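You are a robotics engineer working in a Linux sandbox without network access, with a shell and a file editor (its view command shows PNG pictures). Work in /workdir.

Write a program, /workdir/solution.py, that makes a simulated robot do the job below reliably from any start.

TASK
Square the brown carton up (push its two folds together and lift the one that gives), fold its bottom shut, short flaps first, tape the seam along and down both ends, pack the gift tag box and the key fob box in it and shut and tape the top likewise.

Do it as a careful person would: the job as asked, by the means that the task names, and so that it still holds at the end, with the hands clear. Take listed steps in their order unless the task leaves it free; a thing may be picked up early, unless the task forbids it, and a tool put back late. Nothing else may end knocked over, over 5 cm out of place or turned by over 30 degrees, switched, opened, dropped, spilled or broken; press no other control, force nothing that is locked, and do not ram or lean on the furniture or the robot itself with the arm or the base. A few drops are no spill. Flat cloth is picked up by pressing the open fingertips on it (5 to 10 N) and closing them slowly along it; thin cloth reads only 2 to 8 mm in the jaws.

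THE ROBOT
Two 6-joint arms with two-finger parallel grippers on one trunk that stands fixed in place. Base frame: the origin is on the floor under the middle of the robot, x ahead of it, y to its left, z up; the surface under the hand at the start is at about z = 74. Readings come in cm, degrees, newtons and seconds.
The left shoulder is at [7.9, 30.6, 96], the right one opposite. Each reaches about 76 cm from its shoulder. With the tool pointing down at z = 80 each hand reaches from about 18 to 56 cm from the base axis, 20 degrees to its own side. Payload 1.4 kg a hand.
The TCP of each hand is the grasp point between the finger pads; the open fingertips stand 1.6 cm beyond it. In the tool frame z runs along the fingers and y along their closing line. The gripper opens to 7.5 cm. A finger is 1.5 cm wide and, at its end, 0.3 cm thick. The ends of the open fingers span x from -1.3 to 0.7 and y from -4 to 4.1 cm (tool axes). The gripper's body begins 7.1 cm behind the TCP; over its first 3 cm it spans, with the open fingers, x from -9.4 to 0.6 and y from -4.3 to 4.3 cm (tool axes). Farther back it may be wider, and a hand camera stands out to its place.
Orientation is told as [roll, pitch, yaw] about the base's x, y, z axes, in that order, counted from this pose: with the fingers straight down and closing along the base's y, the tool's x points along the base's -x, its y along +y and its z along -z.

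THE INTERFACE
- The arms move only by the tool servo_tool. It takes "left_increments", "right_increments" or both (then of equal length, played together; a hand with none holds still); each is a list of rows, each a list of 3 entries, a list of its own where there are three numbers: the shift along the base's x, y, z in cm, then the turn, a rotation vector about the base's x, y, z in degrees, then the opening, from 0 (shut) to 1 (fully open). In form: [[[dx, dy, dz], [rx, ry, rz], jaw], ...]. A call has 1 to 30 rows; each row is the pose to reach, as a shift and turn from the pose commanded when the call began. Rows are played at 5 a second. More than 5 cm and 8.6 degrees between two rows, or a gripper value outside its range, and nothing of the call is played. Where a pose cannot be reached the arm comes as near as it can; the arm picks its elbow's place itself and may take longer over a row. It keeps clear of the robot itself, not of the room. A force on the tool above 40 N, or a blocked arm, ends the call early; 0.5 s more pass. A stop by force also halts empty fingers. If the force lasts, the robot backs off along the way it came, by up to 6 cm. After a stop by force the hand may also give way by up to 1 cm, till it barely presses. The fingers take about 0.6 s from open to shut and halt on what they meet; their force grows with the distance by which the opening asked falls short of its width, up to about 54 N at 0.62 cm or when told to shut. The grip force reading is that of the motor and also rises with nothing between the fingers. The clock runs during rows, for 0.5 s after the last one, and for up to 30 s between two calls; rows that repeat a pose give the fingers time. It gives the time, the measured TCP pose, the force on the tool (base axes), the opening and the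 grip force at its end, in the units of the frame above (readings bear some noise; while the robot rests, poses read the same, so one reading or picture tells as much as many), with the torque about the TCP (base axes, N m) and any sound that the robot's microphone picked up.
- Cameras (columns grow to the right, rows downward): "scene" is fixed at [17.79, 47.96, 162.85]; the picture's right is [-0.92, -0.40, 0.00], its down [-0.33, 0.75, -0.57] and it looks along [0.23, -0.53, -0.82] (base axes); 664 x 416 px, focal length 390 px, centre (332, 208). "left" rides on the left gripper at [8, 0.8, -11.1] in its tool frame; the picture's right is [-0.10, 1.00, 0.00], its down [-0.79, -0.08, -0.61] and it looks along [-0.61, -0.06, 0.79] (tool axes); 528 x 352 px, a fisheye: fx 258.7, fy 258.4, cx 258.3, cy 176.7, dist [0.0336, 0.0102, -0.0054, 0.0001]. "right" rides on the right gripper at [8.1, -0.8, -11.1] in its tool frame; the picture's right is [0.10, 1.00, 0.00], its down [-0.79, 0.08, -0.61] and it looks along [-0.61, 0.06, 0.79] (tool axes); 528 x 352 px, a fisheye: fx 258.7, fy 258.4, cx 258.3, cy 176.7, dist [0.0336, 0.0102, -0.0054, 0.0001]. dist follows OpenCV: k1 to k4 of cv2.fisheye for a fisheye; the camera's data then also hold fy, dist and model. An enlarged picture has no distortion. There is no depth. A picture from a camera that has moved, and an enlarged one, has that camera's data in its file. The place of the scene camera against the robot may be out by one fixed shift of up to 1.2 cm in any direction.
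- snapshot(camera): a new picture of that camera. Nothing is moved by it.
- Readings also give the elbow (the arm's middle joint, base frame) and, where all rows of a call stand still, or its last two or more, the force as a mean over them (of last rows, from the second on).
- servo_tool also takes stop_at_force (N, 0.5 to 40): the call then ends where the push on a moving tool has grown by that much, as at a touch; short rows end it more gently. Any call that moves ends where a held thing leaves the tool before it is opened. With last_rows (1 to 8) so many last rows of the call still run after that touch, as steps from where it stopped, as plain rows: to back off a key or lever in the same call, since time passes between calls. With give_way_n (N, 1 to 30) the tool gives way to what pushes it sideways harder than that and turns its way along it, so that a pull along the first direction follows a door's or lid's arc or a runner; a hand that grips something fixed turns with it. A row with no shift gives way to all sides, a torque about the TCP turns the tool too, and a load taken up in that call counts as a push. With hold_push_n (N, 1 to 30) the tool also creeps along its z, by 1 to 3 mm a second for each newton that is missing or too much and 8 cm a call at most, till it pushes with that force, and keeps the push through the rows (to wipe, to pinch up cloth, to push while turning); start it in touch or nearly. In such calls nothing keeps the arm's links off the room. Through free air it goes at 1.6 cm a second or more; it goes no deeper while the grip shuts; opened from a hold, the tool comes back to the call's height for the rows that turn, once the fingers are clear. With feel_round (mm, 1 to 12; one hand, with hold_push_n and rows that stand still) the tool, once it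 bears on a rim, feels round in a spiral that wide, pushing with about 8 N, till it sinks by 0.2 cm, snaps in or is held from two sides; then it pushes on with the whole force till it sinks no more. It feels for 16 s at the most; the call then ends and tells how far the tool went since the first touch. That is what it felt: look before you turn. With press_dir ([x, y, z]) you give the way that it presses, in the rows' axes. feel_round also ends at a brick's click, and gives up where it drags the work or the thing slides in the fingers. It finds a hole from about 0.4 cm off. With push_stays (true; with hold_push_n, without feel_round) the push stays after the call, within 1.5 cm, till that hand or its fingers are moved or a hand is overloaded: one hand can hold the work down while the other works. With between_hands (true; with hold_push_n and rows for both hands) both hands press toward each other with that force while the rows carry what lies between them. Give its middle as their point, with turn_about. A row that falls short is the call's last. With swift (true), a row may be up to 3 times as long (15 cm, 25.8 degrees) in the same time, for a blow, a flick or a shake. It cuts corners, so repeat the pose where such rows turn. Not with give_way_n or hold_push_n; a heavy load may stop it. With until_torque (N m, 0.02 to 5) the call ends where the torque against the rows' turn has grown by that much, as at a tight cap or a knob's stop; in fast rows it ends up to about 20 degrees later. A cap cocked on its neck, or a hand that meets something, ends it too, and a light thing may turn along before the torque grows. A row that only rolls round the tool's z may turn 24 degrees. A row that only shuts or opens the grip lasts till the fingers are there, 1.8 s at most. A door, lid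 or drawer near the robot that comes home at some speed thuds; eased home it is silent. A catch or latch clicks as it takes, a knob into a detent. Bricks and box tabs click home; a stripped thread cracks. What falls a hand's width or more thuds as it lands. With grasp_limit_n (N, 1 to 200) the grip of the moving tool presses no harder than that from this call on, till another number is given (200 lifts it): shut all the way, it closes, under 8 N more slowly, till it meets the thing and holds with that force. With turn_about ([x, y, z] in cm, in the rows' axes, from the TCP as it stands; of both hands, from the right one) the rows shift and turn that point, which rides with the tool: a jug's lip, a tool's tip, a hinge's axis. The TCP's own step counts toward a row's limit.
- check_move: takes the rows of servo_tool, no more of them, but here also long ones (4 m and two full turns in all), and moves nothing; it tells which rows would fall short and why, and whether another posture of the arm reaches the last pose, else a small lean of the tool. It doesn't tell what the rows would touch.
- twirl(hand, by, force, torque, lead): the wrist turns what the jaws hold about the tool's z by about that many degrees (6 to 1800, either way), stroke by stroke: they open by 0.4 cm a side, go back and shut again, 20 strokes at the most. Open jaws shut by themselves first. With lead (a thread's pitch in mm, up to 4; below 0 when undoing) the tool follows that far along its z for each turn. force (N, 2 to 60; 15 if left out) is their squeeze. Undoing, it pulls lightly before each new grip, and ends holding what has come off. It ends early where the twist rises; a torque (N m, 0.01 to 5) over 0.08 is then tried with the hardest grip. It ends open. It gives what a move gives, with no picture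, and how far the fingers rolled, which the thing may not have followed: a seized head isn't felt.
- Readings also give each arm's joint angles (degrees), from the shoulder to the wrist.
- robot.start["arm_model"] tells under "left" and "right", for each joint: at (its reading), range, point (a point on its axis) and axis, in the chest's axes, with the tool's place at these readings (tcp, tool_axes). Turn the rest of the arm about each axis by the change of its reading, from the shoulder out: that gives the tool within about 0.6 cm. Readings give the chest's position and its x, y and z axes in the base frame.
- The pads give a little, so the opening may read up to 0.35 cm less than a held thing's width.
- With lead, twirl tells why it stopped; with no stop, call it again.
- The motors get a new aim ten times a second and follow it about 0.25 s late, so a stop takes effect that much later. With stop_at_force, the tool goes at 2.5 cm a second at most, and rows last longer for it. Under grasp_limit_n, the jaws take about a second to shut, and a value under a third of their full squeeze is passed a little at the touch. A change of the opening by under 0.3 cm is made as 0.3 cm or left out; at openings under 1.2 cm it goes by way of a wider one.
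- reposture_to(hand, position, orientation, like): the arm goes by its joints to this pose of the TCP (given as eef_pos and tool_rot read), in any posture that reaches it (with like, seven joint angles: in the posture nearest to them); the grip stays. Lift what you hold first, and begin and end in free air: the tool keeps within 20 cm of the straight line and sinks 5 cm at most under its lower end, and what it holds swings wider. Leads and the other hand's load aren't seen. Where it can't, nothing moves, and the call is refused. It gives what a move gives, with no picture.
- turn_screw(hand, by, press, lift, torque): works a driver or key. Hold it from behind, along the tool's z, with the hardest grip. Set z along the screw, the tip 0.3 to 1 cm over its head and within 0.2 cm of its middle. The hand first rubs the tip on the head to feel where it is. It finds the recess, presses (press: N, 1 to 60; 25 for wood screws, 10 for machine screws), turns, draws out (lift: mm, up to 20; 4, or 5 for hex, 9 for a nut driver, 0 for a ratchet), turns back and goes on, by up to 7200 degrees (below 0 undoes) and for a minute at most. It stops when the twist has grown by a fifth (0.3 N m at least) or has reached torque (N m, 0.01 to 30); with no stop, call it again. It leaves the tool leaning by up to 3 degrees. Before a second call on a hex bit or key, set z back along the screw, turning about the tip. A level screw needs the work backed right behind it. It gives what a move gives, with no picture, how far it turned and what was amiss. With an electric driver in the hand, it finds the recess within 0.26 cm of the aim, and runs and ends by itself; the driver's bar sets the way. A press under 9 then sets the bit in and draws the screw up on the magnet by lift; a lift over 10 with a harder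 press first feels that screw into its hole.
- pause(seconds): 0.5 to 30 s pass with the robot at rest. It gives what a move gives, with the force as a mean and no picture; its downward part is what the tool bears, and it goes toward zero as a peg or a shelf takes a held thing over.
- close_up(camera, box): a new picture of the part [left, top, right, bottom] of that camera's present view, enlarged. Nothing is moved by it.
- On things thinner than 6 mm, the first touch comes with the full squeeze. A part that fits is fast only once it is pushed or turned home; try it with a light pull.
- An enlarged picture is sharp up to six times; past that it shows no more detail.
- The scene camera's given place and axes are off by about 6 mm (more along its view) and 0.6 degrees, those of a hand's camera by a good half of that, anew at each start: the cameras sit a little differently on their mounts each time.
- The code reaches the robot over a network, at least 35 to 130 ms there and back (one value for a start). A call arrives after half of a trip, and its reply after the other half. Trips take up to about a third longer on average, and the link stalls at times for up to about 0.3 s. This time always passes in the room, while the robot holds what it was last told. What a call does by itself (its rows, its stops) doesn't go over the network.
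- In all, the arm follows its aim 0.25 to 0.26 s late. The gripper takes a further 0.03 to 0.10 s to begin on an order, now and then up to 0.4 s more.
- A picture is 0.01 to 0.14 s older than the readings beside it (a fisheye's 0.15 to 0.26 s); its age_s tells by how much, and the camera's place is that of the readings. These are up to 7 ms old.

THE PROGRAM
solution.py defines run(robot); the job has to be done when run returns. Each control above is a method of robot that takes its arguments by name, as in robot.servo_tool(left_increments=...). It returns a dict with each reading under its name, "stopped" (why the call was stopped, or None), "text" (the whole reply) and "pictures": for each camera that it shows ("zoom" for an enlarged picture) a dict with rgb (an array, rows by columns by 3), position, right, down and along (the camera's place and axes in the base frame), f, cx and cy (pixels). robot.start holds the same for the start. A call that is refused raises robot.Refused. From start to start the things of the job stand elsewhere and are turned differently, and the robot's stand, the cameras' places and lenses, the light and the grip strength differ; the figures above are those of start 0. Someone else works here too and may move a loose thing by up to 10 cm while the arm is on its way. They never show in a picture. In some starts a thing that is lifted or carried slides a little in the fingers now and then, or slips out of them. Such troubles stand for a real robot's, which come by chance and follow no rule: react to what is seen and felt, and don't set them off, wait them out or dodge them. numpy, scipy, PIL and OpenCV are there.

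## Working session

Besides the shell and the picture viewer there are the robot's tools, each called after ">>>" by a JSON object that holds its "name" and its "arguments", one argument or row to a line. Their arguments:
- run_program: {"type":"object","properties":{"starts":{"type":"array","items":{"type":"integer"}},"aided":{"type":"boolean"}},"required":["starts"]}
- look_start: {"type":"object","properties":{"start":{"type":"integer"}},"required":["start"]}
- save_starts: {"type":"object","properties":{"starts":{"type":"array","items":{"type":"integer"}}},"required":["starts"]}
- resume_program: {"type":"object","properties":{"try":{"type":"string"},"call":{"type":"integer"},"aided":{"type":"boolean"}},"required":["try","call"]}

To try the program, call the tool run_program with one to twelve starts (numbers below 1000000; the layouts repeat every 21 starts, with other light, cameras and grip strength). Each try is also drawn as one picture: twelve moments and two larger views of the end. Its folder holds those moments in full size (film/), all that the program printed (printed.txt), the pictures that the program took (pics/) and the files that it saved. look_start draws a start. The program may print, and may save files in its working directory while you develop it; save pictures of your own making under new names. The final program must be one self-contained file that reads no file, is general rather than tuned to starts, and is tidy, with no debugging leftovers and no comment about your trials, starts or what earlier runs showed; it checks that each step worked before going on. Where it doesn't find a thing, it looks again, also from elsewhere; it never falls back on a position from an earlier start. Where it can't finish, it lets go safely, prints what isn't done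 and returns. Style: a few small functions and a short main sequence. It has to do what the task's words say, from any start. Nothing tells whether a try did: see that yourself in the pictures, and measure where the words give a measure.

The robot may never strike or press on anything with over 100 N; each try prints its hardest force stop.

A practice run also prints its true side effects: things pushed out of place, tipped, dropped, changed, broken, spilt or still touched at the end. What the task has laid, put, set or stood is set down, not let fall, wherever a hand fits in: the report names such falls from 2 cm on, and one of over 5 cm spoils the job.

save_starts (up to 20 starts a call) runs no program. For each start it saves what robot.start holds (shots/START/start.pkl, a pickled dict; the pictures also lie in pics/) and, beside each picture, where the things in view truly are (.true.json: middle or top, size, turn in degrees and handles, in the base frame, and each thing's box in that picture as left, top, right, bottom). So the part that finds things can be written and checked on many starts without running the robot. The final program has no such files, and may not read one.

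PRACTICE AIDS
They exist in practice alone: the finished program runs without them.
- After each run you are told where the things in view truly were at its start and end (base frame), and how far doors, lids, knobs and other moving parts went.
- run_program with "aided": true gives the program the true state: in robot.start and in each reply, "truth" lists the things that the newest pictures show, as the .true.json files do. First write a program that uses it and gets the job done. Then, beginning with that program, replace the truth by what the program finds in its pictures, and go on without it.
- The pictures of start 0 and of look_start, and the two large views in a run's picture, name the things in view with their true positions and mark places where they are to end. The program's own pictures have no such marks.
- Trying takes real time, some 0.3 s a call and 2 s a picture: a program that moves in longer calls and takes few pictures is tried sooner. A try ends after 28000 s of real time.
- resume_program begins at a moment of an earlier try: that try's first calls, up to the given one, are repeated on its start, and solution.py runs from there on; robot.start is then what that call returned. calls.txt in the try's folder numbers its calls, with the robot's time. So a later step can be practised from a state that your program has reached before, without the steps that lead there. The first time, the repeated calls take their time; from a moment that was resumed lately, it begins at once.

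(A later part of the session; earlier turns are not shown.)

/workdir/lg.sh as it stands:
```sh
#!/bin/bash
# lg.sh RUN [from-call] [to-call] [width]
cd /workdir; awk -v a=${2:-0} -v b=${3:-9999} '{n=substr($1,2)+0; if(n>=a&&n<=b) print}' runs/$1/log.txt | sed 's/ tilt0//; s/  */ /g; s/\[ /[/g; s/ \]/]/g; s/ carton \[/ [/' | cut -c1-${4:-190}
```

>>> {"name": "run_program", "arguments": {
  "starts": [154,155,156,157,158,159,160],
  "aided": true
}}

```text
start 154: the program ran to its end; ended at 1230 s after 662 calls; force stops 0; side effects: none; picture: runs/140_start154/film.png
truly, at the start (base frame, cm): gift tag box middle [53.3, 11.4, 77.7], turned -111.0 degrees; brown carton inside top [49.1, -8.8, 81.8], turned -95.0 degrees; key fob box middle [44.0, 24.4, 77.0], turned 152.0 degrees; brown carton back bottom flap middle [43.5, -23.4, 75.1], turned to 0.0 degrees (shut 90.0, open 0.0); brown carton front bottom flap middle [44.7, -8.5, 74.2], turned to 0.0 degrees (shut 90.0, open 0.0); brown carton left bottom flap middle [45.4, -5.0, 74.8], turned to 0.0 degrees (shut 90.0, open 0.0); brown carton right bottom flap middle [43.6, -26.9, 74.4], turned to -0.0 degrees (shut 90.0, open 0.0); brown carton back wall middle [52.4, -24.1, 75.1], turned to 178.0 degrees (shut 90.0, open 0.0); brown carton left wall middle [53.8, -5.7, 74.8], turned to 2.0 degrees (shut 90.0, open 0.0); brown carton right wall middle [52.1, -27.6, 74.4], turned to 2.0 degrees (shut 90.0, open 0.0); brown carton back top flap middle [61.2, -24.8, 75.1], turned to 0.0 degrees (shut 90.0, open 0.0); brown carton front top flap middle [62.4, -9.9, 74.2], turned to 0.0 degrees (shut 90.0, open 0.0); brown carton left top flap middle [62.3, -6.3, 74.8], turned to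 0.0 degrees (shut 90.0, open 0.0); brown carton right top flap middle [60.6, -28.3, 74.4], turned to -0.0 degrees (shut 90.0, open 0.0); blue tape gun middle [49.0, -44.9, 76.9], turned -18.0 degrees
truly, at the end (base frame, cm): brown carton middle [42.8, -10.0, 79.2], turned 161.0 degrees; brown carton front top flap middle [44.1, -6.4, 84.3], turned to 90.1 degrees (shut 90.0, open 0.0); brown carton right top flap middle [38.3, -0.2, 83.6], turned to 95.2 degrees (shut 90.0, open 0.0); brown carton right wall middle [34.7, 1.0, 79.2], turned to 89.2 degrees (shut 90.0, open 0.0); brown carton back top flap middle [46.5, 1.0, 84.3], turned to 90.3 degrees (shut 90.0, open 0.0); brown carton left top flap middle [52.2, -5.2, 83.9], turned to 90.0 degrees (shut 90.0, open 0.0); brown carton back wall middle [47.7, 4.6, 79.2], turned to 90.8 degrees (shut 90.0, open 0.0)
truly, parts that move: brown carton back bottom flap turns from 90 (shut) to 0 (open) degrees: 0 at the start, -1.8 to 90.5 on the way, 90 at the end; brown carton front bottom flap turns from 90 (shut) to 0 (open) degrees: 0 at the start, -0.4 to 90.5 on the way, 90 at the end; brown carton left bottom flap turns from 90 (shut) to 0 (open) degrees: 0 at the start, 0 to 167 on the way, 89.7 at the end; brown carton right bottom flap turns from 90 (shut) to 0 (open) degrees: -0 at the start, -0 to 167.3 on the way, 92.1 at the end; brown carton back wall turns from 90 (shut) to 0 (open) degrees: 178 at the start, 45 to 178 on the way, 90.8 at the end; brown carton left wall turns from 90 (shut) to 0 (open) degrees: 2 at the start, 2 to 135 on the way, 89.2 at the end; brown carton right wall turns from 90 (shut) to 0 (open) degrees: 2 at the start, 2 to 135 on the way, 89.2 at the end; brown carton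 back top flap turns from 90 (shut) to 0 (open) degrees: 0 at the start, -1.2 to 90.3 on the way, 90.3 at the end
[411] Trouble: test topple
[498] Trouble: test topple
[662] Done.

start 155: the program ran to its end; ended at 1301 s after 694 calls; force stops 0; side effects: none; picture: runs/140_start155/film.png
truly, at the start (base frame, cm): brown carton middle [55.9, -33.8, 74.2], turned -107.0 degrees; gift tag box middle [62.0, -7.2, 77.7], turned -52.0 degrees; brown carton inside top [51.6, -32.5, 81.8], turned -107.0 degrees; key fob box middle [50.9, 6.1, 77.0], turned 172.0 degrees; brown carton front bottom flap middle [47.4, -31.2, 74.2], turned to 0.0 degrees (shut 90.0, open 0.0); brown carton left bottom flap middle [48.8, -27.9, 74.8], turned to 0.0 degrees (shut 90.0, open 0.0); brown carton back bottom flap middle [43.0, -45.5, 75.1], turned to 0.0 degrees (shut 90.0, open 0.0); brown carton right bottom flap middle [42.3, -49.0, 74.4], turned to -0.0 degrees (shut 90.0, open 0.0); brown carton left wall middle [56.9, -30.5, 74.8], turned to 2.0 degrees (shut 90.0, open 0.0); brown carton back wall middle [51.4, -48.1, 75.1], turned to 178.0 degrees (shut 90.0, open 0.0); brown carton left top flap middle [65.0, -33.0, 74.8], turned to 0.0 degrees (shut 90.0, open 0.0); brown carton front top flap middle [64.4, -36.4, 74.2], turned to 0.0 degrees (shut 90.0, open 0.0); brown carton back top flap middle [59.9, -50.8, 75.1], turned to 0.0 degrees (shut 90.0, open 0.0)
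truly, at the end (base frame, cm): brown carton middle [42.1, -11.3, 79.2], turned 160.0 degrees; brown carton front top flap middle [43.4, -7.7, 84.3], turned to 90.1 degrees (shut 90.0, open 0.0); brown carton right top flap middle [37.7, -1.5, 83.6], turned to 95.3 degrees (shut 90.0, open 0.0); brown carton right wall middle [34.1, -0.2, 79.2], turned to 89.2 degrees (shut 90.0, open 0.0); brown carton back top flap middle [45.9, -0.3, 84.3], turned to 90.3 degrees (shut 90.0, open 0.0); brown carton left top flap middle [51.5, -6.6, 83.9], turned to 90.0 degrees (shut 90.0, open 0.0); brown carton back wall middle [47.2, 3.2, 79.2], turned to 90.8 degrees (shut 90.0, open 0.0)
truly, parts that move: brown carton front bottom flap turns from 90 (shut) to 0 (open) degrees: 0 at the start, -0.5 to 90.4 on the way, 90 at the end; brown carton left bottom flap turns from 90 (shut) to 0 (open) degrees: 0 at the start, 0 to 166.9 on the way, 89.7 at the end; brown carton back bottom flap turns from 90 (shut) to 0 (open) degrees: 0 at the start, -1.8 to 90.5 on the way, 90 at the end; brown carton right bottom flap turns from 90 (shut) to 0 (open) degrees: -0 at the start, -0 to 167.8 on the way, 92.2 at the end; brown carton left wall turns from 90 (shut) to 0 (open) degrees: 2 at the start, 2 to 135 on the way, 89.2 at the end; brown carton back wall turns from 90 (shut) to 0 (open) degrees: 178 at the start, 45 to 178 on the way, 90.8 at the end; brown carton left top flap turns from 90 (shut) to 0 (open) degrees: 0 at the start, 0 to 94 on the way, 90 at the end; brown carton front top flap turns from 90 (shut) to 0 (open) degrees: 0 at the start, -1.1 to 90.3 on the way, 90.1 at the end
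[59] Trouble: the gift tag box may have been moved
[69] Trouble: the gift tag box may have been moved
[439] Trouble: test topple
[513] Trouble: test topple
[694] Done.

start 156: the program ran to its end; ended at 1194 s after 646 calls; force stops 0; side effects: none; picture: runs/140_start156/film.png
truly, at the start (base frame, cm): brown carton middle [49.3, -11.2, 74.2], turned -78.0 degrees; gift tag box middle [54.9, 7.3, 77.7], turned 107.0 degrees; brown carton inside top [45.0, -12.1, 81.8], turned -78.0 degrees; key fob box middle [53.9, 21.0, 77.0], turned 62.0 degrees; brown carton left bottom flap middle [40.3, -9.5, 74.8], turned to 0.0 degrees (shut 90.0, open 0.0); brown carton front bottom flap middle [40.6, -13.0, 74.2], turned to 0.0 degrees (shut 90.0, open 0.0); brown carton back bottom flap middle [43.7, -27.7, 75.1], turned to 0.0 degrees (shut 90.0, open 0.0); brown carton left wall middle [48.6, -7.7, 74.8], turned to 2.0 degrees (shut 90.0, open 0.0); brown carton right bottom flap middle [44.8, -31.0, 74.4], turned to -0.0 degrees (shut 90.0, open 0.0); brown carton back wall middle [52.4, -25.8, 75.1], turned to 178.0 degrees (shut 90.0, open 0.0); brown carton left top flap middle [56.9, -6.0, 74.8], turned to 0.0 degrees (shut 90.0, open 0.0); brown carton front top flap middle [58.0, -9.4, 74.2], turned to 0.0 degrees (shut 90.0, open 0.0); brown carton back top flap middle [61.1, -24.0, 75.1], turned to 0.0 degrees (shut 90.0, open 0.0)
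truly, at the end (base frame, cm): brown carton middle [41.6, -9.6, 79.2], turned 158.0 degrees; brown carton front top flap middle [43.0, -6.1, 84.3], turned to 90.2 degrees (shut 90.0, open 0.0); brown carton right top flap middle [37.5, 0.3, 83.6], turned to 95.4 degrees (shut 90.0, open 0.0); brown carton right wall middle [34.0, 1.7, 79.2], turned to 89.2 degrees (shut 90.0, open 0.0); brown carton back top flap middle [45.7, 1.2, 84.3], turned to 90.3 degrees (shut 90.0, open 0.0); brown carton left top flap middle [51.2, -5.2, 83.9], turned to 90.0 degrees (shut 90.0, open 0.0); brown carton back wall middle [47.1, 4.7, 79.2], turned to 90.8 degrees (shut 90.0, open 0.0)
truly, parts that move: brown carton left bottom flap turns from 90 (shut) to 0 (open) degrees: 0 at the start, 0 to 167.1 on the way, 89.7 at the end; brown carton front bottom flap turns from 90 (shut) to 0 (open) degrees: 0 at the start, -0.8 to 90.4 on the way, 90 at the end; brown carton back bottom flap turns from 90 (shut) to 0 (open) degrees: 0 at the start, -2.5 to 90.5 on the way, 90 at the end; brown carton left wall turns from 90 (shut) to 0 (open) degrees: 2 at the start, 2 to 135 on the way, 89.2 at the end; brown carton right bottom flap turns from 90 (shut) to 0 (open) degrees: -0 at the start, -0 to 166.8 on the way, 91.3 at the end; brown carton back wall turns from 90 (shut) to 0 (open) degrees: 178 at the start, 45 to 178 on the way, 90.8 at the end; brown carton left top flap turns from 90 (shut) to 0 (open) degrees: 0 at the start, 0 to 101.9 on the way, 90 at the end; brown carton front top flap turns from 90 (shut) to 0 (open) degrees: 0 at the start, -1.5 to 90.3 on the way, 90.2 at the end
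[408] Trouble: test topple
[482] Trouble: test topple
[646] Done.

start 157: the program ran to its end; ended at 1317 s after 734 calls; force stops 0; side effects: none; picture: runs/140_start157/film.png
truly, at the start (base frame, cm): brown carton middle [45.4, -6.0, 74.2], turned -45.0 degrees; gift tag box middle [55.5, 14.9, 77.7], turned -72.0 degrees; brown carton inside top [42.3, -9.1, 81.8], turned -45.0 degrees; key fob box middle [39.4, 26.7, 77.0], turned 91.0 degrees; brown carton left top flap middle [49.0, 2.5, 74.8], turned to 0.0 degrees (shut 90.0, open 0.0); brown carton left wall middle [43.0, -3.5, 74.8], turned to 2.0 degrees (shut 90.0, open 0.0); blue tape gun middle [52.8, -47.3, 76.9], turned 2.0 degrees; brown carton left bottom flap middle [36.9, -9.5, 74.8], turned to 0.0 degrees (shut 90.0, open 0.0); brown carton front top flap middle [51.8, 0.3, 74.2], turned to 0.0 degrees (shut 90.0, open 0.0); brown carton back bottom flap middle [49.7, -22.9, 75.1], turned to 0.0 degrees (shut 90.0, open 0.0); brown carton front bottom flap middle [39.1, -12.2, 74.2], turned to 0.0 degrees (shut 90.0, open 0.0)
truly, at the end (base frame, cm): brown carton middle [41.5, -9.8, 79.2], turned 158.0 degrees; brown carton front top flap middle [43.0, -6.3, 84.3], turned to 90.2 degrees (shut 90.0, open 0.0); brown carton right top flap middle [37.5, 0.1, 83.5], turned to 95.6 degrees (shut 90.0, open 0.0); brown carton right wall middle [34.0, 1.5, 79.2], turned to 89.2 degrees (shut 90.0, open 0.0); brown carton back top flap middle [45.7, 0.9, 84.3], turned to 90.3 degrees (shut 90.0, open 0.0); brown carton left top flap middle [51.1, -5.5, 83.9], turned to 90.0 degrees (shut 90.0, open 0.0); brown carton back wall middle [47.1, 4.5, 79.2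], turned to 90.8 degrees (shut 90.0, open 0.0)
truly, parts that move: brown carton left top flap turns from 90 (shut) to 0 (open) degrees: 0 at the start, 0 to 92.6 on the way, 90 at the end; brown carton left wall turns from 90 (shut) to 0 (open) degrees: 2 at the start, 2 to 135 on the way, 89.2 at the end; brown carton left bottom flap turns from 90 (shut) to 0 (open) degrees: 0 at the start, 0 to 168.4 on the way, 89.7 at the end; brown carton front top flap turns from 90 (shut) to 0 (open) degrees: 0 at the start, -1.2 to 90.3 on the way, 90.2 at the end; brown carton back bottom flap turns from 90 (shut) to 0 (open) degrees: 0 at the start, -2.2 to 90.5 on the way, 90 at the end; brown carton front bottom flap turns from 90 (shut) to 0 (open) degrees: 0 at the start, 0 to 90.5 on the way, 90 at the end; brown carton back top flap turns from 90 (shut) to 0 (open) degrees: 0 at the start, -1 to 90.3 on the way, 90.3 at the end; brown carton back wall turns from 90 (shut) to 0 (open) degrees: 178 at the start, 45 to 178 on the way, 90.8 at the end
[200] Trouble: the brown carton may have been moved
[424] Trouble: test topple
[511] Trouble: test topple
[546] Trouble: left hand out of reach, approached as far as the arm can: row 1 (row 1: the arm can't take that pose from this posture; short by 0.0 cm and 4.0 degrees)
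[567] Trouble: the key fob box isn't in the fingers
[734] Done.

start 158: the program ran to its end; ended at 1204 s after 653 calls; force stops 0; side effects: none; picture: runs/140_start158/film.png
truly, at the start (base frame, cm): brown carton middle [45.8, -21.6, 74.2], turned -86.0 degrees; gift tag box middle [51.4, -4.2, 77.7], turned -108.0 degrees; brown carton inside top [41.4, -21.9, 81.8], turned -86.0 degrees; key fob box middle [52.7, 10.5, 77.0], turned 145.0 degrees; brown carton left bottom flap middle [37.1, -18.7, 74.8], turned to 0.0 degrees (shut 90.0, open 0.0); brown carton front bottom flap middle [37.0, -22.2, 74.2], turned to 0.0 degrees (shut 90.0, open 0.0); brown carton back bottom flap middle [38.0, -37.2, 75.1], turned to 0.0 degrees (shut 90.0, open 0.0); brown carton left wall middle [45.6, -18.1, 74.8], turned to 2.0 degrees (shut 90.0, open 0.0); brown carton back wall middle [46.9, -36.5, 75.1], turned to 178.0 degrees (shut 90.0, open 0.0); brown carton left top flap middle [54.0, -17.5, 74.8], turned to 0.0 degrees (shut 90.0, open 0.0); brown carton front top flap middle [54.7, -21.0, 74.2], turned to 0.0 degrees (shut 90.0, open 0.0); brown carton back top flap middle [55.7, -35.9, 75.1], turned to 0.0 degrees (shut 90.0, open 0.0)
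truly, at the end (base frame, cm): brown carton middle [42.9, -9.7, 79.2], turned 161.0 degrees; brown carton front top flap middle [44.2, -6.1, 84.3], turned to 90.1 degrees (shut 90.0, open 0.0); brown carton right top flap middle [38.4, 0.1, 83.6], turned to 95.1 degrees (shut 90.0, open 0.0); brown carton right wall middle [34.8, 1.3, 79.2], turned to 89.1 degrees (shut 90.0, open 0.0); brown carton back top flap middle [46.5, 1.3, 84.3], turned to 90.3 degrees (shut 90.0, open 0.0); brown carton left top flap middle [52.3, -4.9, 83.9], turned to 90.0 degrees (shut 90.0, open 0.0); brown carton back wall middle [47.8, 4.9, 79.2], turned to 90.9 degrees (shut 90.0, open 0.0)
truly, parts that move: brown carton left bottom flap turns from 90 (shut) to 0 (open) degrees: 0 at the start, 0 to 167.4 on the way, 89.7 at the end; brown carton front bottom flap turns from 90 (shut) to 0 (open) degrees: 0 at the start, -0.6 to 90.4 on the way, 90 at the end; brown carton back bottom flap turns from 90 (shut) to 0 (open) degrees: 0 at the start, -2.5 to 90.5 on the way, 90 at the end; brown carton left wall turns from 90 (shut) to 0 (open) degrees: 2 at the start, 2 to 135 on the way, 89.1 at the end; brown carton back wall turns from 90 (shut) to 0 (open) degrees: 178 at the start, 45 to 178 on the way, 90.9 at the end; brown carton left top flap turns from 90 (shut) to 0 (open) degrees: 0 at the start, 0 to 96.4 on the way, 90 at the end; brown carton front top flap turns from 90 (shut) to 0 (open) degrees: 0 at the start, -0.7 to 90.3 on the way, 90.1 at the end; brown carton back top flap turns from 90 (shut) to 0 (open) degrees: 0 at the start, -1.2 to 90.4 on the way, 90.3 at the end
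[414] Trouble: test topple
[501] Trouble: test topple
[653] Done.

start 159: the program ran to its end; ended at 1235 s after 652 calls; force stops 0; side effects: none; picture: runs/140_start159/film.png
truly, at the start (base frame, cm): brown carton middle [47.9, -15.3, 74.2], turned -79.0 degrees; gift tag box middle [63.3, -0.5, 77.7], turned 82.0 degrees; brown carton inside top [43.6, -16.1, 81.8], turned -79.0 degrees; key fob box middle [51.3, 10.9, 77.0], turned -20.0 degrees; brown carton left bottom flap middle [38.9, -13.4, 74.8], turned to 0.0 degrees (shut 90.0, open 0.0); brown carton front bottom flap middle [39.2, -17.0, 74.2], turned to 0.0 degrees (shut 90.0, open 0.0); brown carton left wall middle [47.3, -11.8, 74.8], turned to 2.0 degrees (shut 90.0, open 0.0); brown carton back bottom flap middle [42.0, -31.7, 75.1], turned to 0.0 degrees (shut 90.0, open 0.0); brown carton right bottom flap middle [43.0, -35.1, 74.4], turned to -0.0 degrees (shut 90.0, open 0.0); brown carton back wall middle [50.7, -30.0, 75.1], turned to 178.0 degrees (shut 90.0, open 0.0); brown carton left top flap middle [55.6, -10.3, 74.8], turned to 0.0 degrees (shut 90.0, open 0.0); brown carton front top flap middle [56.7, -13.6, 74.2], turned to 0.0 degrees (shut 90.0, open 0.0); brown carton right wall middle [51.4, -33.5, 74.4], turned to 2.0 degrees (shut 90.0, open 0.0); brown carton back top flap middle [59.5, -28.4, 75.1], turned to 0.0 degrees (shut 90.0, open 0.0)
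truly, at the end (base frame, cm): brown carton middle [41.8, -9.7, 79.2], turned 159.0 degrees; brown carton front top flap middle [43.2, -6.1, 84.3], turned to 90.2 degrees (shut 90.0, open 0.0); brown carton right top flap middle [37.6, 0.2, 83.5], turned to 95.5 degrees (shut 90.0, open 0.0); brown carton right wall middle [34.0, 1.5, 79.2], turned to 89.2 degrees (shut 90.0, open 0.0); brown carton back top flap middle [45.7, 1.2, 84.3], turned to 90.3 degrees (shut 90.0, open 0.0); brown carton left top flap middle [51.3, -5.1, 83.9], turned to 90.0 degrees (shut 90.0, open 0.0); brown carton back wall middle [47.1, 4.8, 79.2], turned to 90.8 degrees (shut 90.0, open 0.0)
truly, parts that move: brown carton left bottom flap turns from 90 (shut) to 0 (open) degrees: 0 at the start, 0 to 168.4 on the way, 89.7 at the end; brown carton front bottom flap turns from 90 (shut) to 0 (open) degrees: 0 at the start, -1.3 to 90.5 on the way, 90 at the end; brown carton left wall turns from 90 (shut) to 0 (open) degrees: 2 at the start, 2 to 135 on the way, 89.2 at the end; brown carton back bottom flap turns from 90 (shut) to 0 (open) degrees: 0 at the start, -2.2 to 90.5 on the way, 90 at the end; brown carton right bottom flap turns from 90 (shut) to 0 (open) degrees: -0 at the start, -0 to 167.6 on the way, 90.8 at the end; brown carton back wall turns from 90 (shut) to 0 (open) degrees: 178 at the start, 45 to 178 on the way, 90.8 at the end; brown carton left top flap turns from 90 (shut) to 0 (open) degrees: 0 at the start, 0 to 98.7 on the way, 90 at the end; brown carton front top flap turns from 90 (shut) to 0 (open) degrees: 0 at the start, -1.4 to 90.3 on the way, 90.2 at the end
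[414] Trouble: test topple
[488] Trouble: test topple
[652] Done.

start 160: the program ran to its end; ended at 1249 s after 683 calls; force stops 0; side effects: none; picture: runs/140_start160/film.png
truly, at the start (base frame, cm): brown carton middle [45.3, -11.9, 74.2], turned -90.0 degrees; gift tag box middle [62.5, 8.4, 77.7], turned -69.0 degrees; brown carton inside top [40.9, -11.9, 81.8], turned -90.0 degrees; key fob box middle [48.1, 21.5, 77.0], turned -135.0 degrees; brown carton back bottom flap middle [36.4, -26.9, 75.1], turned to 0.0 degrees (shut 90.0, open 0.0); brown carton front bottom flap middle [36.4, -11.9, 74.2], turned to 0.0 degrees (shut 90.0, open 0.0); brown carton left bottom flap middle [36.8, -8.4, 74.8], turned to 0.0 degrees (shut 90.0, open 0.0); brown carton back wall middle [45.3, -26.9, 75.1], turned to 178.0 degrees (shut 90.0, open 0.0); brown carton left wall middle [45.3, -8.4, 74.8], turned to 2.0 degrees (shut 90.0, open 0.0); brown carton back top flap middle [54.2, -27.0, 75.1], turned to 0.0 degrees (shut 90.0, open 0.0); brown carton front top flap middle [54.2, -12.0, 74.2], turned to 0.0 degrees (shut 90.0, open 0.0); brown carton left top flap middle [53.8, -8.4, 74.8], turned to 0.0 degrees (shut 90.0, open 0.0); blue tape gun middle [59.5, -46.9, 76.9], turned -22.0 degrees
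truly, at the end (base frame, cm): brown carton middle [42.0, -9.7, 79.2], turned 159.0 degrees; brown carton front top flap middle [43.3, -6.2, 84.3], turned to 90.1 degrees (shut 90.0, open 0.0); brown carton right top flap middle [37.8, 0.2, 83.5], turned to 95.6 degrees (shut 90.0, open 0.0); brown carton right wall middle [34.2, 1.5, 79.2], turned to 89.2 degrees (shut 90.0, open 0.0); brown carton back top flap middle [45.9, 1.1, 84.3], turned to 90.3 degrees (shut 90.0, open 0.0); brown carton back wall middle [47.3, 4.7, 79.2], turned to 90.8 degrees (shut 90.0, open 0.0)
truly, parts that move: brown carton back bottom flap turns from 90 (shut) to 0 (open) degrees: 0 at the start, -2 to 90.5 on the way, 90 at the end; brown carton front bottom flap turns from 90 (shut) to 0 (open) degrees: 0 at the start, 0 to 90.4 on the way, 90 at the end; brown carton left bottom flap turns from 90 (shut) to 0 (open) degrees: 0 at the start, 0 to 167.9 on the way, 89.7 at the end; brown carton back wall turns from 90 (shut) to 0 (open) degrees: 178 at the start, 45 to 178 on the way, 90.8 at the end; brown carton left wall turns from 90 (shut) to 0 (open) degrees: 2 at the start, 2 to 135 on the way, 89.2 at the end; brown carton back top flap turns from 90 (shut) to 0 (open) degrees: 0 at the start, -2.1 to 90.4 on the way, 90.3 at the end; brown carton front top flap turns from 90 (shut) to 0 (open) degrees: 0 at the start, -2.1 to 90.3 on the way, 90.1 at the end; brown carton left top flap turns from 90 (shut) to 0 (open) degrees: 0 at the start, 0 to 98.3 on the way, 90 at the end
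[273] Trouble: stopped in row 7 (right hand): the held thing left the tool; the commanded pose is now the measured one
[433] Trouble: test topple
[455] Trouble: left hand out of reach, approached as far as the arm can: row 1 (row 1: the arm can't take that pose from this posture; short by 0.0 cm and 3.0 degrees)
[519] Trouble: test topple
[683] Done.
```

```bash
cd /workdir && for s in 154 155 156 157 158 159 160; do echo == $s; sed -n '/packing the boxes/,/folding the top/p' runs/140_start$s/log.txt | grep -a "TOPPLED\|form \[\|Trouble\|STOP\|out of reach\|find<stage\|NOT FOUND\|thud" | cut -c1-150; done
```

```text
== 154
[365 669s] find<stage #34 51/1.00 d0.3  tag [ 60.5  12.8 -12. ] err [-0.3  0.2 -1. ] z77.7
[395 718s] form [True, False] [43.9, 20.9, 77.7]
[411 748s] TOPPLED gift tag box 5
[411 748s] Trouble: test topple
[425 764s] find<stage #42 62/0.74 d0.4  tag [ 43.6  21.  -19.1] err [-0.1 -0.2  0.9] z80.2
[438 786s] form [False, True] [43.4, 21.1, 80.2]
[450 807s] find<stage #46 80/0.94 d1.3  tag [44.6 20.8 -0.3] err [-0.3 -0.3 -0.3] z77.7
[450 807s] form [True, False] [44.9, 21.1, 77.7]
[469 841s] find<stage #49 41/0.89 d0.2  fob [ 60.9  21.6 -10.5] err [-0.3 -0.1  0.5] z77.0
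[482 866s] form [True, False, False] [44.0, 21.0, 77.0]
[498 895s] TOPPLED key fob box 5
[498 895s] Trouble: test topple
[512 912s] find<stage #55 57/0.75 d3.0  fob [45.3 23.3 -5.9] err [ 1.  -0.3 60.1] z76.5
[525 934s] form [False, False, True] [43.6, 21.0, 76.5]
== 155
[393 733s] find<stage #41 51/1.00 d0.9  tag [ 60.3  12.7 -12.8] err [-0.   0.3  0.2] z77.7
[423 782s] form [True, False] [43.5, 20.7, 77.7]
[439 813s] TOPPLED gift tag box 3
[439 813s] Trouble: test topple
[453 830s] find<stage #49 63/0.79 d0.1  tag [43.3 21.1 -0.3] err [-0.   0.2  0.7] z80.2
[453 830s] form [False, True] [43.3, 20.9, 80.2]
[465 852s] find<stage #51 76/0.95 d1.2  tag [44.8 20.8 -0.5] err [-0.2  0.   0.5] z77.7
[465 852s] form [True, False] [45.0, 20.8, 77.7]
[484 886s] find<stage #54 37/0.84 d1.2  fob [ 60.2  22.1 168.6] err [0.1 0.6 1.6] z77.0
[497 911s] form [True, False, False] [43.5, 20.7, 77.0]
[513 940s] TOPPLED key fob box 3
[513 940s] Trouble: test topple
[527 957s] find<stage #60 55/0.74 d3.3  fob [44.3 24.   2.3] err [ 1.   0.3 71.3] z76.5
[540 979s] form [False, False, True] [43.5, 20.9, 76.5]
== 156
[362 657s] find<stage #33 31/0.61 d0.3  tag [ 61.2  12.6 -11.6] err [ 0.1  0.1 -0.6] z77.7
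[392 706s] form [True, False] [43.0, 20.7, 77.7]
[408 737s] TOPPLED gift tag box 3
[408 737s] Trouble: test topple
[422 753s] find<stage #41 69/0.85 d0.2  tag [42.8 21.  -0.5] err [-0.   0.2  0.5] z80.2
[422 753s] form [False, True] [42.8, 20.8, 80.2]
[434 775s] find<stage #43 81/0.99 d1.4  tag [44.2 20.7 -0.4] err [-0.1 -0.1 -0.4] z77.7
[434 775s] form [True, False] [44.3, 20.8, 77.7]
[453 808s] find<stage #46 38/0.84 d0.2  fob [ 60.6  21.7 -10. ] err [0.1 0.1 1. ] z77.0
[466 833s] form [True, False, False] [43.2, 21.0, 77.0]
[482 862s] TOPPLED key fob box 3
[482 862s] Trouble: test topple
[496 879s] find<stage #52 57/0.74 d3.2  fob [44.  23.9  2.7] err [ 1.   0.1 85.7] z76.5
[509 901s] form [False, False, True] [43.0, 20.9, 76.5]
== 157
[378 677s] find<stage #35 45/0.88 d0.5  tag [ 60.6  12.8 -11.4] err [-0.4  0.5 -0.4] z77.7
[408 725s] form [True, False] [43.6, 20.6, 77.7]
[424 754s] TOPPLED gift tag box 4
[424 754s] Trouble: test topple
[438 770s] find<stage #43 68/0.79 d0.6  tag [42.9 20.6 24.9] err [-0.1  0.2  0.9] z80.2
[451 792s] form [False, True] [43.2, 20.8, 80.2]
[463 813s] find<stage #47 83/1.00 d1.1  tag [43.7 21.1 -0.4] err [-0.2  0.1 -0.4] z77.7
[463 813s] form [True, False] [43.9, 21.0, 77.7]
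[482 846s] find<stage #50 45/0.98 d0.5  fob [ 59.3  21.8 -10.9] err [-0.2  0.1  0.1] z77.0
[495 870s] form [True, False, False] [43.9, 20.8, 77.0]
[511 899s] TOPPLED key fob box 4
[511 899s] Trouble: test topple
[525 916s] find<stage #56 62/0.85 d0.4  fob [43.3 21.3 15.5] err [-0.3  0.4 -8.5] z79.5
[538 937s] form [False, True, False] [43.6, 20.9, 79.5]
[546 953s] grip<put_down left hand out of reach, approached as far as the arm can: row 1 (row 1: the arm can't take that pose from this posture; short
[546 953s] Trouble: left hand out of reach, approached as far as the arm can: row 1 (row 1: the arm can't take that pose from this posture; short by 0
[562 971s] find<stage #61 72/1.00 d1.6  fob [44.9 21.2  3.8] err [-0.3  0.2 -0.2] z77.0
[562 971s] form [True, False, False] [45.2, 21.0, 77.0]
[567 982s] Trouble: the key fob box isn't in the fingers
[581 997s] find<stage #64 62/1.00 d9.6  fob [43.1 30.6  4.6] err [-0.2  0.   0.6] z77.0
[584 1002s] find<stage #65 101/0.95 d0.1  fob [43.1 30.6  3.5] err [-0.2  0.  -0.5] z77.0
[597 1024s] form [True, False, False] [43.7, 20.9, 77.0]
== 158
[368 674s] find<stage #34 49/0.96 d0.3  tag [ 60.9  12.7 -10.8] err [-0.2  0.3  0.2] z77.7
[398 721s] form [True, False] [43.5, 20.6, 77.7]
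[414 751s] TOPPLED gift tag box 1
[414 751s] Trouble: test topple
[428 767s] find<stage #42 74/0.88 d0.8  tag [42.7 19.9 24.3] err [-0.1  0.1 -0.7] z80.2
[441 789s] form [False, True] [43.0, 20.7, 80.2]
[453 809s] find<stage #46 83/1.00 d1.2  tag [44.3 20.4  1. ] err [-0.2 -0.   0. ] z77.7
[453 809s] form [True, False] [44.5, 20.4, 77.7]
[472 842s] find<stage #49 43/0.93 d0.3  fob [ 60.4  21.8 -10.5] err [-0.1  0.2  0.5] z77.0
[485 866s] form [True, False, False] [43.8, 20.8, 77.0]
[501 895s] TOPPLED key fob box 1
[501 895s] Trouble: test topple
[515 911s] find<stage #55 40/0.53 d2.4  fob [42.9 22.8  8.8] err [  0.   -0.2 -66.2] z76.5
[515 911s] form [False, False, True] [42.9, 23.0, 76.5]
== 159
[368 689s] find<stage #35 29/0.58 d0.6  tag [ 61.5  12.3 -12.4] err [ 0.2  0.  -1.4] z77.7
[398 739s] form [True, False] [42.9, 20.5, 77.7]
[414 769s] TOPPLED gift tag box 3
[414 769s] Trouble: test topple
[428 786s] find<stage #43 69/0.85 d0.1  tag [42.8 20.7  0.5] err [ 0.1  0.2 -0.5] z80.2
[428 786s] form [False, True] [42.7, 20.5, 80.2]
[440 808s] find<stage #45 80/1.00 d1.7  tag [44.9 20.4 -0.3] err [ 0.1 -0.1 -0.3] z77.7
[440 808s] form [True, False] [44.8, 20.5, 77.7]
[459 842s] find<stage #48 32/0.71 d0.6  fob [ 60.3  21.5 -10.3] err [0.1 0.  0.7] z77.0
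[472 867s] form [True, False, False] [43.0, 20.8, 77.0]
[488 896s] TOPPLED key fob box 3
[488 896s] Trouble: test topple
[502 913s] find<stage #54 56/0.75 d3.3  fob [44.  23.9  3.5] err [ 1.2  0.2 -0.5] z76.5
[515 935s] form [False, False, True] [43.0, 20.9, 76.5]
== 160
[387 697s] find<stage #38 42/0.82 d0.5  tag [ 61.4  12.8 -12.9] err [-0.   0.3 -0.9] z77.7
[417 746s] form [True, False] [43.4, 20.5, 77.7]
[433 776s] TOPPLED gift tag box 3
[433 776s] Trouble: test topple
[447 793s] find<stage #46 75/0.90 d0.9  tag [42.4 20.7  0.9] err [-0.   0.4 -1.1] z80.2
[447 793s] form [False, True] [42.4, 20.3, 80.2]
[455 810s] grip<put_down left hand out of reach, approached as far as the arm can: row 1 (row 1: the arm can't take that pose from this posture; short
[455 810s] Trouble: left hand out of reach, approached as far as the arm can: row 1 (row 1: the arm can't take that pose from this posture; short by 0
[471 828s] find<stage #49 80/1.00 d2.0  tag [44.7 20.6  0.7] err [-0.1  0.2 -1.3] z77.7
[471 828s] form [True, False] [44.8, 20.4, 77.7]
[490 862s] find<stage #52 32/0.73 d0.8  fob [ 60.8  21.9 -12.2] err [ 0.2  0.2 -0.2] z77.0
[503 887s] form [True, False, False] [43.4, 20.7, 77.0]
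[519 915s] TOPPLED key fob box 3
[519 915s] Trouble: test topple
[533 932s] find<stage #58 80/1.00 d3.3  fob [43.1 24.2  1.6] err [ -0.1   0.3 -26.4] z76.5
[546 954s] form [False, False, True] [43.1, 20.8, 76.5]
```

```bash
cd /workdir && ./lg.sh 140_start160 433 470 190; echo; ./lg.sh 140_start157 511 580 190
```

```text
[433 776s] lower_in l miss[0. -0.1 -0.1] [42.4 -1.2 90.9] z79.2 th87 FB90 BB90 LB92
[433 776s] TOPPLED gift tag box 3
[433 776s] Trouble: test topple
[441 786s] find<pack #45 274/0.86 d0.1 st91,-2,1,1 [42.5 -1.3 91.1] err [0.1 -0.1 0.1] z79.2 th87 FB90 RB92 BB90 LB92
[447 793s] find<stage #46 75/0.90 d0.9 tag [42.4 20.7 0.9] err [-0. 0.4 -1.1] z80.2
[447 793s] form [False, True] [42.4, 20.3, 80.2]
[450 796s] confirm<take #47 40/0.83 d0.3 tag [42.7 20.7 0.9] err [0.3 0.4 -1.1] z80.2
[453 804s] lay_level l miss[-0.2 -0.1 0.1] [42.4 -1.2 90.9] z79.2 th87 FB90 RB92 BB90 LB92
[455 810s] grip<put_down left hand out of reach, approached as far as the arm can: row 1 (row 1: the arm can't take that pose from this posture; short by 0.0 cm and 3.0 degree
[455 810s] Trouble: left hand out of reach, approached as far as the arm can: row 1 (row 1: the arm can't take that pose from this posture; short by 0.0 cm and 3.0 degrees)
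[465 822s] find<pack #48 304/0.92 d0.1 st92,-3,1,-0 [42.4 -1.5 90.7] err [0. -0.2 -0.3] z79.2 th87 FB90 RB92 BB90 LB92

[511 899s] lower_in l miss[0. -0. -0.1] [42.4 -1.3 90.4] z79.2 th87 FB90 RB92 BB90 LB90
[511 899s] TOPPLED key fob box 4
[511 899s] Trouble: test topple
[519 909s] find<pack #55 320/0.86 d0.0 st92,1,2,-1 [42.6 -1.5 90.6] err [0.2 -0.1 0.2] z79.2 th87 FB90 RB92 BB90 LB90
[525 916s] find<stage #56 62/0.85 d0.4 fob [43.3 21.3 15.5] err [-0.3 0.4 -8.5] z79.5
[530 924s] confirm<take #57 79/1.00 d0.4 fob [43. 20.9 19.4] err [-0.6 0. -4.6] z79.5
[538 937s] relocate<stage #58 83/1.00 d0.2 fob [43.2 21.1 2.7] err [-0.4 0.2 -1.3] z79.5
[538 937s] form [False, True, False] [43.6, 20.9, 79.5]
[541 940s] confirm<take #59 49/0.98 d0.2 fob [43.3 21.2 3.9] err [-0.3 0.3 -0.1] z79.5
[544 948s] lay_level l miss[-0.3 -0. 0.3] [42.4 -1.3 90.4] z79.2 th87 FB90 RB92 BB90 LB90
[546 953s] grip<put_down left hand out of reach, approached as far as the arm can: row 1 (row 1: the arm can't take that pose from this posture; short by 0.0 cm and 4.0 degree
[546 953s] Trouble: left hand out of reach, approached as far as the arm can: row 1 (row 1: the arm can't take that pose from this posture; short by 0.0 cm and 4.0 degrees)
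[556 965s] find<pack #60 283/0.84 d0.2 st92,-1,2,-1 [42.5 -1.5 90.4] err [0.1 -0.2 0.] z79.2 th87 FB90 RB92 BB90 LB90
[562 971s] find<stage #61 72/1.00 d1.6 fob [44.9 21.2 3.8] err [-0.3 0.2 -0.2] z77.0
[562 971s] form [True, False, False] [45.2, 21.0, 77.0]
[565 974s] confirm<take #62 77/1.00 d0.1 fob [44.9 21.2 3.8] err [-0.3 0.2 -0.2] z77.0
[566 977s] MOVED key fob box [45.2 21. 184.] [43.3 30.6 184.] take<pack
[567 982s] Trouble: the key fob box isn't in the fingers
[575 991s] find<pack #63 291/0.86 d0.1 st92,-1,2,-0 [42.5 -1.5 90.6] err [0.1 -0.2 0.2] z79.2 th87 FB90 RB92 BB90 LB90
```

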